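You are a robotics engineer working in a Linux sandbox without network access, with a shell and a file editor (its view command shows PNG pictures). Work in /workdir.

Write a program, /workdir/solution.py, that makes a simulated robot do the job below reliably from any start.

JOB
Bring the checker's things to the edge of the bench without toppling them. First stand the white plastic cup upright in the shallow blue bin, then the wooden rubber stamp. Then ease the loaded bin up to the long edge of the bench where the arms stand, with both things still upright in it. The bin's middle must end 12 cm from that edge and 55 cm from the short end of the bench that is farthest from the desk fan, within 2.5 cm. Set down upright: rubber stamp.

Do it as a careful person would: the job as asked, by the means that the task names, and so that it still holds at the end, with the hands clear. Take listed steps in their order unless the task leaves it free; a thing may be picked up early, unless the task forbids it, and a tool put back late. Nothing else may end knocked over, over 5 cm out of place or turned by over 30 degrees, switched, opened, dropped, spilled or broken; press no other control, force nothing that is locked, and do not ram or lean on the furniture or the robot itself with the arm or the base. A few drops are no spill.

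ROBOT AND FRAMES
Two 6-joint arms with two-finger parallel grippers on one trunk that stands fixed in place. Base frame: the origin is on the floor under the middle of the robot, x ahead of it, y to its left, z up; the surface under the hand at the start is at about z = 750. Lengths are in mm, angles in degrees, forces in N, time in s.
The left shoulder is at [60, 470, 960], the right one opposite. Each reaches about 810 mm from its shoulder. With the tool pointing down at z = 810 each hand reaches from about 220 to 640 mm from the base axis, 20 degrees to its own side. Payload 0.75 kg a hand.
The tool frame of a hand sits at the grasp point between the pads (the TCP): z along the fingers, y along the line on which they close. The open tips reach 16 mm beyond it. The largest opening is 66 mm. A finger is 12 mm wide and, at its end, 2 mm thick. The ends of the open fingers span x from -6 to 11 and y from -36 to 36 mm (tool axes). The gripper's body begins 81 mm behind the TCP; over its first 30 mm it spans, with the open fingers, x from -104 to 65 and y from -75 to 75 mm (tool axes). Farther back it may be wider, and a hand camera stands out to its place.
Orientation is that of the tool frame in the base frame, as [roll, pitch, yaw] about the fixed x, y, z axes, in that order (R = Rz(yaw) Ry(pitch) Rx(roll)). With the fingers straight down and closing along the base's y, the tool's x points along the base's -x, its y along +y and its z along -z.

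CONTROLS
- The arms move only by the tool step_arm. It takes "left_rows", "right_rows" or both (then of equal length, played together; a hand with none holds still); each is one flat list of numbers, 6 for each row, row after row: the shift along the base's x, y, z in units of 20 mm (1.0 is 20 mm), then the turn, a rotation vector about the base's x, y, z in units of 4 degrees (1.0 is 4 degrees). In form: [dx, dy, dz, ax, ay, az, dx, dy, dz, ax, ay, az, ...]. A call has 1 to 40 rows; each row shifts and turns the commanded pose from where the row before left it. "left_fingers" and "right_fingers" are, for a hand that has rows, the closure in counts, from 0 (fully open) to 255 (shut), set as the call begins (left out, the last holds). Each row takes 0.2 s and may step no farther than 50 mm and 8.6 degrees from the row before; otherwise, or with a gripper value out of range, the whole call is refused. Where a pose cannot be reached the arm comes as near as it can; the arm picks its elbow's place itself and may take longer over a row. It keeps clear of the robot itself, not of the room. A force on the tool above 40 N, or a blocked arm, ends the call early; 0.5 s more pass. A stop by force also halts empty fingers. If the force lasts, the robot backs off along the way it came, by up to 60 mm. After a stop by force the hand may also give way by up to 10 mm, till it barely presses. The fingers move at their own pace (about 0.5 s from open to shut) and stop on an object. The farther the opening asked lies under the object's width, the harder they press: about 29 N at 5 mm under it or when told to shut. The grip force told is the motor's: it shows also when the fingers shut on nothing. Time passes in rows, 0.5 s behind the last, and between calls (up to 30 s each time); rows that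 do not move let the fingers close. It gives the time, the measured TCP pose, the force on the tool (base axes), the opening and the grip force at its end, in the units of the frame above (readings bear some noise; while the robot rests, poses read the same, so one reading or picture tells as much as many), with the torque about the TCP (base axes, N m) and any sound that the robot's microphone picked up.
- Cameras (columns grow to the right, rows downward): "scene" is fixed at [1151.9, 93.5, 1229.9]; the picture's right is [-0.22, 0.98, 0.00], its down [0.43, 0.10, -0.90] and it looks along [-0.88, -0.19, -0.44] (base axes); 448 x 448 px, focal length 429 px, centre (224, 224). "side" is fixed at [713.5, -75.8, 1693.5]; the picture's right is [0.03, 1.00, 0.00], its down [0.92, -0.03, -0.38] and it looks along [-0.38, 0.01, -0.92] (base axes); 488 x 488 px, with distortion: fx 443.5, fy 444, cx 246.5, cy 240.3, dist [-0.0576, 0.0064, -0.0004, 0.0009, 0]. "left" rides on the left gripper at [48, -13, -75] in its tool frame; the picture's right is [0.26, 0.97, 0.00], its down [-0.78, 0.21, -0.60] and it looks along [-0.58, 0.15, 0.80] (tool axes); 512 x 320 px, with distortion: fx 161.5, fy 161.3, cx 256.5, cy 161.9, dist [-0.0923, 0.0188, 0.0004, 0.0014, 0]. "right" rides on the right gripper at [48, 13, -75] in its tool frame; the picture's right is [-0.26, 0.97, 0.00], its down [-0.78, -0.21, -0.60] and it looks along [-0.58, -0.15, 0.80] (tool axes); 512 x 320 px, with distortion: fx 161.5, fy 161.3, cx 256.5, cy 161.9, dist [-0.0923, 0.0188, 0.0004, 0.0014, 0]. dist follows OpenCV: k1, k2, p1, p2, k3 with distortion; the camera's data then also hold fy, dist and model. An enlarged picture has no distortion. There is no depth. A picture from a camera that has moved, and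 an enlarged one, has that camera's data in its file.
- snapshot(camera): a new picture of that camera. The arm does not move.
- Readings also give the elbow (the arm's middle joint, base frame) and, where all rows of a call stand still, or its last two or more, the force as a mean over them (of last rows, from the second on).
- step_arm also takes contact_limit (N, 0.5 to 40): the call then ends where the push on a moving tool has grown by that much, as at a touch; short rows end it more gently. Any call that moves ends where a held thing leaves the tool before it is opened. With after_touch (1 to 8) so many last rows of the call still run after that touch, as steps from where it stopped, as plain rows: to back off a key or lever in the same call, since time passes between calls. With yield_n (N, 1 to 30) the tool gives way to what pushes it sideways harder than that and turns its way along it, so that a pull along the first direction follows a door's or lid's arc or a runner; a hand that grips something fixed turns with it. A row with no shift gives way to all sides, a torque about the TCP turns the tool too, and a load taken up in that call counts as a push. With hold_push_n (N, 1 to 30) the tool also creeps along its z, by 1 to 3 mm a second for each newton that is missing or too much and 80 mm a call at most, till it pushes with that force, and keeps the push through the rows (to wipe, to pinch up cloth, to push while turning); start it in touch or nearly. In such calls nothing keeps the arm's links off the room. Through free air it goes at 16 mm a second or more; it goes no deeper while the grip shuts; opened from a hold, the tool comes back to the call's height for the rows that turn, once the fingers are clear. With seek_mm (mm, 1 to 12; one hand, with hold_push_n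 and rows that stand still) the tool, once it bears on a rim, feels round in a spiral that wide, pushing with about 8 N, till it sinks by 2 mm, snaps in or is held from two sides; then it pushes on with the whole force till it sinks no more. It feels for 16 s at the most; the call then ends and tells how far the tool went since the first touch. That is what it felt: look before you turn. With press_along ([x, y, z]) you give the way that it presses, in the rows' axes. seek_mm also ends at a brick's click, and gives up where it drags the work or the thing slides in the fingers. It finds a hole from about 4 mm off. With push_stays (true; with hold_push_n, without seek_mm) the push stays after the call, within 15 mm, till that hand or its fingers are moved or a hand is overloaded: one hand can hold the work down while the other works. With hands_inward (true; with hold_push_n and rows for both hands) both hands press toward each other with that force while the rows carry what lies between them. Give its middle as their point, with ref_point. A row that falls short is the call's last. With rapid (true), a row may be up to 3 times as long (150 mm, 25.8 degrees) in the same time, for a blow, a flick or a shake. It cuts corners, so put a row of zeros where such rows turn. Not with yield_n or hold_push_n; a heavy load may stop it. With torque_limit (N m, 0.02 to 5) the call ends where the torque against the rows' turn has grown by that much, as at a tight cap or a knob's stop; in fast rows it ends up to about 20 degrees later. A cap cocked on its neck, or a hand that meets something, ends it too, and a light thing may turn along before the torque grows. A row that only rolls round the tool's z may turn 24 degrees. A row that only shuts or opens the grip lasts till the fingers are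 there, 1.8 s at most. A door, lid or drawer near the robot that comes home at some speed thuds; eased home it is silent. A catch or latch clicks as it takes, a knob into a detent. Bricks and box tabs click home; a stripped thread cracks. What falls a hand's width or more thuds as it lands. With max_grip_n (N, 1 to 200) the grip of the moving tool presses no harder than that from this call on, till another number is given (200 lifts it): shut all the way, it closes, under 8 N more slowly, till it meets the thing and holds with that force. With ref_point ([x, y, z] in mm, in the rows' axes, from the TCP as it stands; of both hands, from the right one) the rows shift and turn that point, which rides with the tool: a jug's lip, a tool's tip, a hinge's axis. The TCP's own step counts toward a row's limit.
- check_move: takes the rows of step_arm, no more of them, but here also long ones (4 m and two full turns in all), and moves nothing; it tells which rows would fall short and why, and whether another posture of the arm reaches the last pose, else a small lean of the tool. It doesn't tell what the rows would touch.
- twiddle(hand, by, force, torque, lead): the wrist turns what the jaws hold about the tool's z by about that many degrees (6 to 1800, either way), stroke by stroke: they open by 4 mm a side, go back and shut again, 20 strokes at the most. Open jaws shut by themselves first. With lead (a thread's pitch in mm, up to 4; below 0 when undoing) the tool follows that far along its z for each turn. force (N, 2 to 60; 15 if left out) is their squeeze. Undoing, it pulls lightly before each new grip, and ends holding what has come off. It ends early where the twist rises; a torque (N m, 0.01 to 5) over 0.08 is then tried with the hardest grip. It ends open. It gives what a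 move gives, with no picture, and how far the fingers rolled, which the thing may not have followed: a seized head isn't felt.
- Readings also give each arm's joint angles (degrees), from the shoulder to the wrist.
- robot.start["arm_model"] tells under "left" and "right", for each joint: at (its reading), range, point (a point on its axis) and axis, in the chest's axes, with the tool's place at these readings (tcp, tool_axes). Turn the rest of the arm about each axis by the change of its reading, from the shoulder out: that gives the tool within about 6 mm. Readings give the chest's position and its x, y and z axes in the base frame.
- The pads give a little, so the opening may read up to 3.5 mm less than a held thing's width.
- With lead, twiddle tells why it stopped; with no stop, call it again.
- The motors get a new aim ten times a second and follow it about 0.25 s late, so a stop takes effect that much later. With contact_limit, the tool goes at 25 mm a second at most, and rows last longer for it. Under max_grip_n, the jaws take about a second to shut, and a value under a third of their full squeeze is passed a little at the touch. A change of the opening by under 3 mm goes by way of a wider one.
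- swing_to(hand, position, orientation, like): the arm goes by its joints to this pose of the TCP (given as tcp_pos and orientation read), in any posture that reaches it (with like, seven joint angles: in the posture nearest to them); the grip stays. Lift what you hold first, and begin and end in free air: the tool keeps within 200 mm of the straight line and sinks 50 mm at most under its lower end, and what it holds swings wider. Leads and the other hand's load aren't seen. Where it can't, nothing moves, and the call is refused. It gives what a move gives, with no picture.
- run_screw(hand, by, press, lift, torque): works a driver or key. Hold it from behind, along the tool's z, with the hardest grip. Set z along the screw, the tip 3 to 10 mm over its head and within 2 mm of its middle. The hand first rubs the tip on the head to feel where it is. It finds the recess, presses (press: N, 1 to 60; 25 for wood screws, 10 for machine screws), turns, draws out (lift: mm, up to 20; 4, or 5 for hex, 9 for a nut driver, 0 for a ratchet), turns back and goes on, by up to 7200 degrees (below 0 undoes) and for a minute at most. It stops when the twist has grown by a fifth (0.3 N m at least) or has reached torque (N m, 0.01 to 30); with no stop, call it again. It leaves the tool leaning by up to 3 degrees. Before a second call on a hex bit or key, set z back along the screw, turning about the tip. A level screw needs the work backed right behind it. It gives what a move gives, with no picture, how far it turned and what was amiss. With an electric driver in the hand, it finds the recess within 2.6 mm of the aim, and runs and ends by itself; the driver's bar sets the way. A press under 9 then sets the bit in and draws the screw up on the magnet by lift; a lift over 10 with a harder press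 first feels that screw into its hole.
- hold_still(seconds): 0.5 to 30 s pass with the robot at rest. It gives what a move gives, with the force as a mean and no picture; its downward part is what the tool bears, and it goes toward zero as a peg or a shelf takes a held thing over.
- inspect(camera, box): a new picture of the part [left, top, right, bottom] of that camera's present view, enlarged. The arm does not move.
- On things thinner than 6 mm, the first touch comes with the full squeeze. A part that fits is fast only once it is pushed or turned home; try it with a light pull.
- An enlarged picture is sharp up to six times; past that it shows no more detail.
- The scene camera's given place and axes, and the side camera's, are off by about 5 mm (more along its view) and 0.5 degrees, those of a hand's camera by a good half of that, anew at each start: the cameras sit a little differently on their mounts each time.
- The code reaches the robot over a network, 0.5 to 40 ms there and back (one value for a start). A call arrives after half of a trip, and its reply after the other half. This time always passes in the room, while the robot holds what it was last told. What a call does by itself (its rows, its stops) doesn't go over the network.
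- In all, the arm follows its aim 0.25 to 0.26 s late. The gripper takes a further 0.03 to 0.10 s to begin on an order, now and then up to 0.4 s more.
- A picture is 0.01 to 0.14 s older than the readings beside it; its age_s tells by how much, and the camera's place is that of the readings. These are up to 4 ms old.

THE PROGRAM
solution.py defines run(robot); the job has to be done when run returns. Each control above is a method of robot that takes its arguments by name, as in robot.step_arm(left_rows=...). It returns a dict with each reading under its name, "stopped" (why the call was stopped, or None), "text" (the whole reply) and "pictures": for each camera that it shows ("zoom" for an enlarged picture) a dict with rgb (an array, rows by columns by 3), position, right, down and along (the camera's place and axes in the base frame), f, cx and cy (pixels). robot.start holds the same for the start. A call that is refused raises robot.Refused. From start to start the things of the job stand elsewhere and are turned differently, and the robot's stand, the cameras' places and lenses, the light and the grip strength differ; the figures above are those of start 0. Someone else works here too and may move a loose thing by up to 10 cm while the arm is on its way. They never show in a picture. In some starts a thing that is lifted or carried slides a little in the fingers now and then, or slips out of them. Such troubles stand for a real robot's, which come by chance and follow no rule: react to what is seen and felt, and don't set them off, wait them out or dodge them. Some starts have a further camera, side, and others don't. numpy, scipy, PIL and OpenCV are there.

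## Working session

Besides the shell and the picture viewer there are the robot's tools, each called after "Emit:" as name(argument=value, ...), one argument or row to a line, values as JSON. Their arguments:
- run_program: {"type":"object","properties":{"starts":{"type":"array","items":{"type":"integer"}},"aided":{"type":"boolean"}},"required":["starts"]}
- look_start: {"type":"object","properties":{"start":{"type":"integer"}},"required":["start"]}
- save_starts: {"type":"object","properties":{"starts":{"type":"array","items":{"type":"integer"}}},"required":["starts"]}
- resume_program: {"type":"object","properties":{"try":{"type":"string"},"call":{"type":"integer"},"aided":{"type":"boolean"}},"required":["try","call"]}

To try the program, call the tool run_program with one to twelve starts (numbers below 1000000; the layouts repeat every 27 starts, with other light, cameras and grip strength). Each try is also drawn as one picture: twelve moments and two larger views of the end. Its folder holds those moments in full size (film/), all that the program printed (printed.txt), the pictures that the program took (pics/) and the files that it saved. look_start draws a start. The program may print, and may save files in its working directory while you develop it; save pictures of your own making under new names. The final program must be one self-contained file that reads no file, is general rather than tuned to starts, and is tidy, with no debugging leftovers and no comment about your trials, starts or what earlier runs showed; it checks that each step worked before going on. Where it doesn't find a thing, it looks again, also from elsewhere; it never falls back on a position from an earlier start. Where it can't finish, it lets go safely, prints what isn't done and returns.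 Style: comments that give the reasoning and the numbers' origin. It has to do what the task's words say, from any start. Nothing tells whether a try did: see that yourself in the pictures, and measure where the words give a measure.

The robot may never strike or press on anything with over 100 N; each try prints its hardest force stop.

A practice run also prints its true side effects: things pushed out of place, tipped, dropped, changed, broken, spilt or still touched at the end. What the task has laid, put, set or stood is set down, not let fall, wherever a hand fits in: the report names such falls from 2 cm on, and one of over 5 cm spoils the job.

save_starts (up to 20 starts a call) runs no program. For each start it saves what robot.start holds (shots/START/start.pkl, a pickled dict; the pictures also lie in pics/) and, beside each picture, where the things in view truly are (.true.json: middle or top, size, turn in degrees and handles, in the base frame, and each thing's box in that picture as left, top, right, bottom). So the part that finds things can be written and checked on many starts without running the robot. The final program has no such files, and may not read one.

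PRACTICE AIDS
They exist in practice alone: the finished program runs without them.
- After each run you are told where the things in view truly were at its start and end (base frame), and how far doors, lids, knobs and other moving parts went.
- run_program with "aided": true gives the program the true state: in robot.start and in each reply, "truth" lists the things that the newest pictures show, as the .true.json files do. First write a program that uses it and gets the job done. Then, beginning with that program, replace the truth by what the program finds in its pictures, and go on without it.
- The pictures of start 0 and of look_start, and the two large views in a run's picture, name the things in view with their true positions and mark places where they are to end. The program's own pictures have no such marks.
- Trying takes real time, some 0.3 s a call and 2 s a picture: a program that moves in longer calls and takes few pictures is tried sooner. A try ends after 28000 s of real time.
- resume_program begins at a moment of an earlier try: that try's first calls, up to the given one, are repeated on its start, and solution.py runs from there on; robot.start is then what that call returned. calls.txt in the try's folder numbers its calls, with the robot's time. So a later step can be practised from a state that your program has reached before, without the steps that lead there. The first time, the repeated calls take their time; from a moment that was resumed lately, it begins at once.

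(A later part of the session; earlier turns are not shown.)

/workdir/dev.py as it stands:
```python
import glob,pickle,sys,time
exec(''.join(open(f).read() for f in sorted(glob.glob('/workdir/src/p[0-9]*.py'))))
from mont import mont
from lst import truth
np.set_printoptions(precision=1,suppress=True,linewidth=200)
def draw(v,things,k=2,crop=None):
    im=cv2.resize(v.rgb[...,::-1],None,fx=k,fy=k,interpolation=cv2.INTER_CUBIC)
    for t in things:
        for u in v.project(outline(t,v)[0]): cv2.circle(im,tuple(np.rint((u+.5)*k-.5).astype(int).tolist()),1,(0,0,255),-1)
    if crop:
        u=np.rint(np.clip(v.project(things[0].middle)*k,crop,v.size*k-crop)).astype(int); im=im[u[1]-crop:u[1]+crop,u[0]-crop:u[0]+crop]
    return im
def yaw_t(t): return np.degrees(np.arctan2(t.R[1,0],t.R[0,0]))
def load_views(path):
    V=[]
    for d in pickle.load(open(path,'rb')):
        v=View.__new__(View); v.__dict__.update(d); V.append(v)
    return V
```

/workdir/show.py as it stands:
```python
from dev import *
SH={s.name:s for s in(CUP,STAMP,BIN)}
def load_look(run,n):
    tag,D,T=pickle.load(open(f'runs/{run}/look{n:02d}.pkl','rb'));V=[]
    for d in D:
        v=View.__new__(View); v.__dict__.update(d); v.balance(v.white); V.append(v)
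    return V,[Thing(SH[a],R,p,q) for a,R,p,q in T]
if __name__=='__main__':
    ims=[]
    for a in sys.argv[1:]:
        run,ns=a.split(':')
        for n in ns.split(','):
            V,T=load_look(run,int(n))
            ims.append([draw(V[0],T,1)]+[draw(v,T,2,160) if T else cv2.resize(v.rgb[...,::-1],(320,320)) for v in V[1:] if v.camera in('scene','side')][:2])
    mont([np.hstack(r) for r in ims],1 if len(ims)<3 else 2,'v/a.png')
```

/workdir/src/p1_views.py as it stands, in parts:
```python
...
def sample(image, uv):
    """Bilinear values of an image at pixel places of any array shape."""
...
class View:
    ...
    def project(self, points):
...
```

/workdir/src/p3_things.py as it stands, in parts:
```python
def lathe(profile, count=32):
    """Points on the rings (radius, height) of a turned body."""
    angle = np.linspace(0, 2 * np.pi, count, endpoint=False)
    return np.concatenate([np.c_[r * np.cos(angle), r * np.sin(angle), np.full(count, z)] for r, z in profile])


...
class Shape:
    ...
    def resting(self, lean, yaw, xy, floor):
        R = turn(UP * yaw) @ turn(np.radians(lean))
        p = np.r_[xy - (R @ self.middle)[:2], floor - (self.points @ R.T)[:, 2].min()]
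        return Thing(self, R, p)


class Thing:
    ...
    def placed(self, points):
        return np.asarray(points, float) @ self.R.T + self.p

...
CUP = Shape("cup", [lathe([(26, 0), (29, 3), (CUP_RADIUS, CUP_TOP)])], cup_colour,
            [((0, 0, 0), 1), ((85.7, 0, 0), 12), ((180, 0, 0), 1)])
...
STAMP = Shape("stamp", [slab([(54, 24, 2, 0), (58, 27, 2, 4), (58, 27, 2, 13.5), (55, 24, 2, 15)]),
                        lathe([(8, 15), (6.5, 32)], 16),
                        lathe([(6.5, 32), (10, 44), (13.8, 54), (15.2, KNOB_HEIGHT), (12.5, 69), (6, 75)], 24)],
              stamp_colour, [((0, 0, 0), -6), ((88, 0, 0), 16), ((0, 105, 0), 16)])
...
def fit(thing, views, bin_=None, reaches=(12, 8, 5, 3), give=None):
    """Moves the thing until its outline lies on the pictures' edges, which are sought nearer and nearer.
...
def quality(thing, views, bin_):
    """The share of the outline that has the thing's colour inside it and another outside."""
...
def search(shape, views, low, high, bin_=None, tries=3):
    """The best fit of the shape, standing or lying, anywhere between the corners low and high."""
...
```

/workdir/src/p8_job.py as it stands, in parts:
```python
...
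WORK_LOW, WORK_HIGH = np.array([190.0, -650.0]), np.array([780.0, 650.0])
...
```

View /workdir/v/a.png

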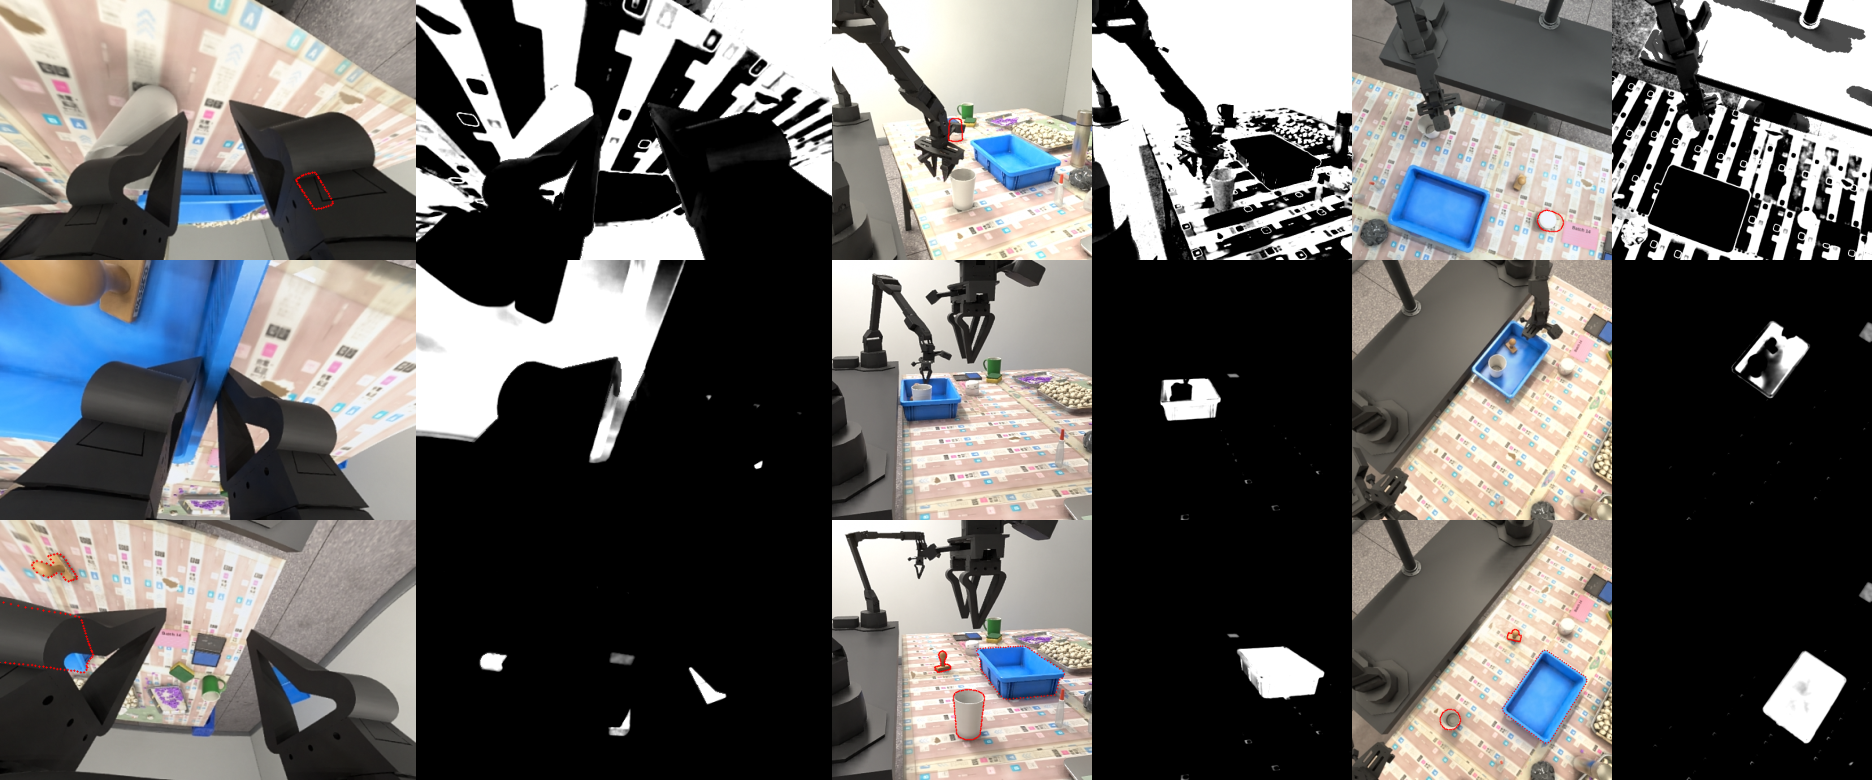

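```bash
cd /workdir && tail -4 runs/009_start12/log.txt | cut -c1-150; tail -3 runs/009_start12/calls.txt | cut -c1-150; ls runs/009_start12 | tr '\n' ' '; df -h . | tail -1; du -sh runs; free -m | head -2; cat > t17.py <<'E'
from show import *
import resource
V,T=load_look('009_start12',5)
t=fit(CUP.resting((0,0,0),0,np.array([378,-306.]),750),V,T[0]);print(t.p,t.quality,[round(quality(t,[v],T[0]),2) for v in V])
for v in V:
    uv=v.project(t.placed(lathe([(10,40),(10,60)],6))); print(v.camera,np.array(v.white)*100,[100*np.median(sample(x,uv)).round(2) for x in v.tints])
t0=time.time();print([(f.p.round().tolist(),round(f.tilt),round(f.quality,2)) for f in search(CUP,V,WORK_LOW,WORK_HIGH,T[0])],time.time()-t0)
search(STAMP,V,WORK_LOW,WORK_HIGH,T[0]);print(resource.getrusage(0).ru_maxrss/1e3)
E
python3 t17.py
```

```text
 168 look 11 all bin [ 635.  -166.5  750. ] tilt 0.0 yaw 0.2 q 0.63; cup [ 738.3 -320.9  778.7] tilt 85.7 yaw 45.6 q 0.56; stamp [458.3  74.9 750. ] t
 168 TROUBLE no hand can bring the cup to the bin
 169 reg left 80 [-0.2  0.2 -0.2] [-0.  0. -0.]
 171 reg right 128 [0.3 0.6 0.9] [0.1 0.1 0. ]
90 108.7 s snapshot
91 108.9 s snapshot
92 109.2 s snapshot
calls.txt film film.png log.txt look01.pkl look02.pkl look03.pkl look04.pkl look05.pkl look06.pkl look07.pkl look08.pkl look09.pkl look10.pkl look11.pkl pics printed.txt solution.py /dev/vda        252G  3.2G   78G   4% /
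1.7G	runs
               total        used        free      shared  buff/cache   available
Mem:            3987         342        2988          13         880        3644
[ 378.4 -307.6  750. ] 0.6467492580413818 [np.float32(0.0), np.float64(0.77), np.float64(0.3), np.float64(0.88)]
left [2.8 6.1] [np.float32(15.000001), np.float32(1.0), np.float64(79.0)]
right [2.5 5.4] [np.float32(2.0), np.float32(2.0), np.float64(66.0)]
scene [-0.8  4.8] [np.float32(7.0), np.float32(5.0), np.float64(94.0)]
side [-1.3  1.8] [np.float32(2.0), np.float32(4.0), np.float64(50.0)]
[([736.0, -327.0, 779.0], 86, np.float64(0.57)), ([638.0, 231.0, 779.0], 86, np.float64(0.42)), ([633.0, 37.0, 850.0], 180, np.float64(0.41)), ([557.0, 203.0, 750.0], 0, np.float64(0.34)), ([558.0, 212.0, 850.0], 180, np.float64(0.33)), ([640.0, 45.0, 750.0], 0, np.float64(0.29)), ([344.0, -234.0, 779.0], 86, np.float64(0.23)), ([296.0, -220.0, 850.0], 180, np.float64(0.2)), ([285.0, -233.0, 750.0], 0, np.float64(0.18))] 0.7756061553955078
215.848
```

```bash
cd /workdir && grep -E "in_hand|held|grip" runs/009_start9/log.txt | cut -c1-110 | awk '/in_hand/{printf "%s %s %s q %s ",$1,$3,$5,$NF;next}{$1="";print}' | sed -n 5,26p; rm -rf runs/007* runs/006*/pics runs/005*/pics
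```

```text
 grip 28.3 22.9 [0.4 0.4 0.1]
244 13 stamp q 0.82;  held [21.9 -0.8 58.8] [ 0.6 -0.2 5.5] [ 0.8 -3.8 1.7] 28.3
260 15 stamp q 0.83;  held [21.1 -0.7 60.3] [-0.8 0.1 1.5] [ 0.2 -0.7 0.6] 28.3
268 16 stamp q 0.81;  held [21.6 -0.5 59.7] [ 0.5 0.2 -0.6] [0.1 0.3 0.4] 28.3
 grip 28.2 22.3 [-1.4 0.8 -0.2]
305 20 stamp q 0.75;  held [18.7 0.2 52.9] [-1.2 -0.8 -0.6] [ 0.3 -2.2 -0.3] 28.2
314 22 stamp q 0.76;  held [16.8 -0.4 53.9] [-2. -0.6 1. ] [ 0.6 -2.3 1. ] 28.2
324 23 stamp q 0.79;  held [17.9 -0.5 52.9] [ 1.1 -0.1 -0.9] [0.4 0.2 1.1] 28.2
 grip 27.9 23.1 [-1.5 1.6 -1.8]
358 27 stamp q 0.76;  held [18.8 0.2 51. ] [ 0.1 -0.5 -1.3] [ 0.3 -0.7 0.1] 27.9
367 29 stamp q 0.79;  held [16.5 -0.4 52.4] [-2.3 -0.7 1.4] [ 0.9 -2.4 1.6] 27.9
374 30 stamp q 0.81;  held [17.2 -0.2 51.3] [ 0.7 0.2 -1.1] [ 0.3 -0.1 1.1] 27.9
 grip 28.1 22.9 [-0.6 -0.6 -0.6]
408 34 stamp q 0.76;  held [21.9 0.1 50.6] [ 0.5 -1. -1.9] [ 0.3 0.3 -0.1] 28.1
416 36 stamp q 0.77;  held [19.6 -0.3 53. ] [-2.3 -0.4 2.4] [ 0.5 -2.5 0.7] 28.1
424 37 stamp q 0.80;  held [21.5 -0.1 51.4] [ 1.9 0.1 -1.6] [0.1 0.8 0.6] 28.1
 grip 27.8 23.1 [-0.6 -0.8 -0.3]
460 41 stamp q 0.76;  held [19.9 -0.2 51.8] [-2. -1.2 -0.9] [ 0.3 -1.9 -0.4] 27.8
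469 43 stamp q 0.77;  held [18.3 -0.7 53.5] [-1.6 -0.5 1.7] [ 0.6 -2.3 0.9] 27.8
476 44 stamp q 0.82;  held [18.7 -0.5 51.5] [ 0.4 0.2 -2. ] [ 0.3 -0.1 1.2] 27.8
 grip 28.3 23.2 [-0.1 0.5 -0.6]
508 48 stamp q 0.80;  held [19.2 -0.7 52.4] [-1.5 -0.4 -0.4] [ 0.4 -2.6 0.3] 28.3
```

```bash
cd /workdir && cat build.sh && wc -l src/* && cat src/p0_log.py src/p1_views.py src/p2_map.py
```

```text
cat src/p*.py > solution.py
   10 src/p0_log.py
  117 src/p1_views.py
  124 src/p2_map.py
  274 src/p3_things.py
  223 src/p4_arm.py
   75 src/p5_room.py
   47 src/p6_bench.py
  120 src/p7_plan.py
  278 src/p8_job.py
 1268 total
import time as _time, numpy as _np
_np.set_printoptions(precision=1,suppress=True,linewidth=200)
_T0=_time.time(); _LOOKS=[]
def LOG(*a):
    with open('log.txt','a') as f: print('%4.0f'%(_time.time()-_T0),*[round(float(x),2) if isinstance(x,(float,_np.floating)) else x for x in a],file=f)
def KEEP(views,things,tag):
    import pickle
    _LOOKS.append(tag)
    pickle.dump((tag,[{k:x for k,x in v.__dict__.items() if k not in('likeness','tints','clear','cloth','by_bin')} for v in views],[(t.shape.name,t.R,t.p,t.quality) for t in things if t is not None]),open('look%02d.pkl'%len(_LOOKS),'wb'))
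    LOG('look',len(_LOOKS),tag,*['%s %s tilt %.1f yaw %.1f q %.2f;'%(t.shape.name,t.p,t.tilt,_np.degrees(_np.arctan2(t.R[1,0],t.R[0,0])),t.quality) for t in things if t is not None])
import copy
import itertools

import cv2
import numpy as np
from scipy import optimize, spatial
from scipy.spatial.transform import Rotation

BENCH_Z = 750.0
UP = np.array([0.0, 0.0, 1.0])


def unit(v):
    return v / np.linalg.norm(v, axis=-1, keepdims=True)


def turn(rotvec):
    return Rotation.from_rotvec(rotvec).as_matrix()


def rotvec_of(matrix):
    return Rotation.from_matrix(matrix).as_rotvec()


def disc(radius):
    return cv2.getStructuringElement(cv2.MORPH_ELLIPSE, (2 * radius + 1, 2 * radius + 1))


def opened(mask, radius):
    return cv2.morphologyEx(mask.astype(np.uint8), cv2.MORPH_OPEN, disc(radius)) > 0


def grown(mask, radius):
    return cv2.dilate(mask.astype(np.uint8), disc(radius)) > 0


def large(mask, pixels):
    """The mask's patches of at least that size."""
    _, labels, stats, _ = cv2.connectedComponentsWithStats(mask.astype(np.uint8))
    return mask & (stats[:, cv2.CC_STAT_AREA] >= pixels)[labels]


def sample(image, uv):
    """Bilinear values of an image at pixel places of any array shape."""
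    flat = uv.reshape(-1, 2).astype(np.float32)
    count = len(flat)
    # cv2.remap takes maps of under 32767 columns, so the list is folded.
    folded = np.pad(flat, ((0, -count % 1024), (0, 0))).reshape(-1, 1024, 2)
    out = cv2.remap(image, folded, None, cv2.INTER_LINEAR, borderMode=cv2.BORDER_REPLICATE)
    return out.reshape((-1,) + image.shape[2:])[:count].reshape(uv.shape[:-1] + image.shape[2:])


class View:
    """A picture, the pose that was read for its camera (C0, R0) and the true one (C, R)."""

    def __init__(self, picture, camera, white=(0.0, 0.0)):
        self.camera = camera
        self.rgb = np.ascontiguousarray(picture["rgb"])
        self.f = np.array([picture["f"], picture.get("fy", picture["f"])], float)
        # The given centre counts from a pixel's corner, OpenCV from its middle.
        self.centre = np.array([picture["cx"], picture["cy"]], float) - 0.5
        self.dist = np.array(picture.get("dist", np.zeros(5)), float)
        u, _, vt = np.linalg.svd(np.array([picture[k] for k in ("right", "down", "along")], float).T)
        self.C0, self.R0 = np.array(picture["position"], float), u @ vt
        self.C, self.R = self.C0.copy(), self.R0.copy()
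        # How far the read pose may be off (mm, degrees): a hand's by its joints, a fixed camera's by its mount.
        self.doubt = (6.0, 3.0 if camera in ("left", "right") else 0.5)
        self.joints = None
        self.size = np.array(self.rgb.shape[1::-1])
        self.level = np.percentile(self.rgb.max(2), 85) + 1.0
        self.balance(white)

    def balance(self, white):
        """Takes the camera's colour cast out, and marks the black robot and the blue bin."""
        rgb = cv2.GaussianBlur(self.rgb.astype(np.float32), (0, 0), 0.6)
        log = np.log(rgb + 8)
        # Redness and yellowness are log ratios of the channels, 0 for white; light is 1 for the lit cloth.
        red, yellow = log[..., 0] - log[..., 1] - white[0], log[..., 1] - log[..., 2] - white[1]
        light = rgb.max(2) / self.level
        self.white, self.tints, self.likeness = white, (red, yellow, light), {}
        blue = opened((red + yellow < -0.9) & (light > 0.25), 2)
        # The robot is big; small dark patches are print or shade.
        dark = large(opened((light < 0.36) & (red + yellow < 0.28), 3) & ~blue, 900)
        self.clear = ~grown(dark, 1)
        self.cloth = ~grown(dark | opened(blue, 7), 2)
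        self.by_bin = np.zeros(light.shape, np.uint8)
        for patch in cv2.findContours(grown(large(blue, 900), 20).astype(np.uint8), cv2.RETR_EXTERNAL, cv2.CHAIN_APPROX_SIMPLE)[0]:
            cv2.fillConvexPoly(self.by_bin, cv2.convexHull(patch), 1)
        self.by_bin = cv2.erode(self.by_bin, disc(23))

    def project(self, points):
        local = (np.asarray(points, float) - self.C) @ self.R
        xy = np.clip(local[..., :2] / np.maximum(local[..., 2:], 1e-3), -4, 4)
        x, y = xy[..., 0], xy[..., 1]
        k1, k2, p1, p2, k3 = self.dist
        r2 = x * x + y * y
        gain = 1 + r2 * (k1 + r2 * (k2 + r2 * k3))
        bent = np.stack([x * gain + 2 * p1 * x * y + p2 * (r2 + 2 * x * x),
                         y * gain + 2 * p2 * x * y + p1 * (r2 + 2 * y * y)], -1)
        return bent * self.f + self.centre

    def rays(self, uv):
        """Unit rays in the camera's own axes."""
        K = np.array([[self.f[0], 0, self.centre[0]], [0, self.f[1], self.centre[1]], [0, 0, 1]])
        xy = cv2.undistortPoints(np.asarray(uv, float).reshape(-1, 1, 2), K, self.dist).reshape(-1, 2)
        return unit(np.c_[xy, np.ones(len(xy))])

    def at_height(self, uv, z):
        rays = self.rays(uv) @ self.R.T
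        return self.C + rays * ((z - self.C[2]) / rays[:, 2:])

    def inside(self, uv, margin=0):
        return ((uv >= margin) & (uv <= self.size - 1 - margin)).all(-1)

    def shows(self, uv, mask):
        index = np.clip(np.rint(uv), 0, self.size - 1).astype(int)
        return self.inside(uv) & mask[index[..., 1], index[..., 0]]


# The plan is a picture of the bench top from straight above: rows along x, columns along y.
CELL = 2.0
PLAN_ORIGIN = np.array([100.0, -1000.0])
PLAN_SHAPE = (400, 1000)
PATCH = 10


def plan_points(z=BENCH_Z):
    rows, columns = np.indices(PLAN_SHAPE)
    return np.dstack([PLAN_ORIGIN[0] + CELL * rows, PLAN_ORIGIN[1] + CELL * columns, np.full(PLAN_SHAPE, z)])


def plan_to_base(cells):
    cells = np.asarray(cells, float).reshape(-1, 2)
    return np.c_[PLAN_ORIGIN + CELL * cells[:, ::-1], np.full(len(cells), BENCH_Z)]


class Plan:
    """A view laid flat on the bench top."""
    POINTS = plan_points()

    def __init__(self, view):
        uv = view.project(self.POINTS).astype(np.float32)
        steps = [np.linalg.norm(np.gradient(uv, axis=axis), axis=2) for axis in (0, 1)]
        self.sharpness = np.minimum(*steps) / CELL
        self.valid = view.shows(uv, view.cloth) & (self.sharpness > 1 / 7)
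        self.rgb = cv2.remap(view.rgb, uv, None, cv2.INTER_LINEAR).astype(np.float32)
        weight = self.valid.astype(np.float32)[..., None]
        mean = cv2.blur(self.rgb * weight, (25, 25)) / (cv2.blur(weight, (25, 25))[..., None] + 1e-3)
        self.detail = cv2.GaussianBlur((self.rgb / (mean + 10) - mean / (mean + 10)) * weight, (0, 0), 0.8)


def match_plans(a, b, reach, most=150):
    """Places on plan a and the same places on plan b, sought up to `reach` mm apart."""
    span = int(reach / CELL)
    usable = cv2.blur((a.valid & b.valid).astype(np.float32), (2 * PATCH + 1,) * 2) > 0.9
    border = PATCH + span
    usable[:border] = usable[-border:] = usable[:, :border] = usable[:, -border:] = False
    corners = cv2.goodFeaturesToTrack(a.detail[..., 1], most, 0.01, 9, mask=usable.astype(np.uint8), blockSize=9)
    here, there = [], []
    for u, v in ([] if corners is None else corners.reshape(-1, 2).astype(int)):
        patch = a.detail[v - PATCH:v + PATCH + 1, u - PATCH:u + PATCH + 1]
        window = b.detail[v - border:v + border + 1, u - border:u + border + 1]
        score = cv2.matchTemplate(window, patch, cv2.TM_CCOEFF_NORMED)
        _, best, _, (i, j) = cv2.minMaxLoc(score)
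        if best > 0.6 and 0 < i < 2 * span and 0 < j < 2 * span:
            here.append((u, v))
            there.append((u - span + i + peak_offset(score[j, i - 1:i + 2]),
                          v - span + j + peak_offset(score[j - 1:j + 2, i])))
    if len(here) < 10:
        return np.zeros((0, 3)), np.zeros((0, 3))
    here, there = np.array(here, float), np.array(there)
    _, good = cv2.findHomography(here, there, cv2.RANSAC, 1.2)
    good = np.zeros(len(here), bool) if good is None or good.sum() < 10 else good.ravel() > 0
    return plan_to_base(here[good]), plan_to_base(there[good])


def peak_offset(three):
    bend = three[0] - 2 * three[1] + three[2]
    return 0.5 * (three[0] - three[2]) / bend if bend < 0 else 0.0


def ground_and_slope(view, rays):
    """Where camera rays meet the bench, the slope of that by the camera's shift and turn, and its blur."""
    d = rays @ view.R.T
    arm = d * ((BENCH_Z - view.C[2]) / d[:, 2:])
    by_shift = np.eye(3)[:2] - (d[:, :2] / d[:, 2:])[:, :, None] * UP
    by_turn = np.cross(arm[:, None, :], by_shift)
    blur = np.linalg.norm(arm, axis=1) / view.f[0] * rays[:, 2] / np.sqrt(np.abs(d[:, 2]))
    return (view.C + arm)[:, :2], np.concatenate([by_shift, by_turn], 2), blur


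def adjust(views, ties):
    """Bundle adjustment of the views' poses on the flat bench."""
    slot = {id(view): slice(6 * k, 6 * k + 6) for k, view in enumerate(views)}
    for step in range(12):
        normal, pull = np.zeros((6 * len(views),) * 2), np.zeros(6 * len(views))
        for view in views:
            own = slot[id(view)]
            trust = np.repeat([view.doubt[0], np.radians(view.doubt[1])], 3) ** -2.0
            normal[own, own] += np.diag(trust)
            pull[own] -= trust * np.r_[view.C - view.C0, rotvec_of(view.R @ view.R0.T)]
        for a, rays_a, b, rays_b in ties:
            place, slope, blur = ground_and_slope(a, rays_a)
            slopes = [(a, slope)]
            if b is None:
                other = rays_b[:, :2]
            else:
                other, slope, blur_b = ground_and_slope(b, rays_b)
                slopes.append((b, -slope))
                blur = np.hypot(blur, blur_b)
            miss = place - other
            for view, slope in slopes:
                # A miss counts relative to the cameras' height, or shrinking the whole scene would pay.
                slope[:, :, 2] -= miss / ((view.C[2] - BENCH_Z) * len(slopes))
            sigma = 0.3 + 0.25 * blur
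            weight = sigma ** -2 / (1 + (miss ** 2).sum(1) / (sigma * max(1.5, 20 / 2 ** step)) ** 2)
            for view, slope in slopes:
                pull[slot[id(view)]] -= np.einsum("n,nij,ni->j", weight, slope, miss)
                for second, second_slope in slopes:
                    normal[slot[id(view)], slot[id(second)]] += np.einsum("n,nij,nik->jk", weight, slope, second_slope)
        change = np.linalg.solve(normal, pull)
        for view in views:
            shift, twist = change[slot[id(view)]].reshape(2, 3)
            view.C, view.R = view.C + shift, turn(twist) @ view.R


def rays_to(view, points):
    return unit(points - view.C) @ view.R


def tie_views(views, reach, same_camera=False):
    plans = [Plan(view) for view in views]
    ties = []
    for (a, plan_a), (b, plan_b) in itertools.combinations(zip(views, plans), 2):
        if same_camera and a.camera != b.camera:
            continue
        here, there = match_plans(plan_a, plan_b, reach, 80)
        if len(here):
            ties.append((a, rays_to(a, here), b, rays_to(b, there)))
    adjust(views, ties)
    return ties
```

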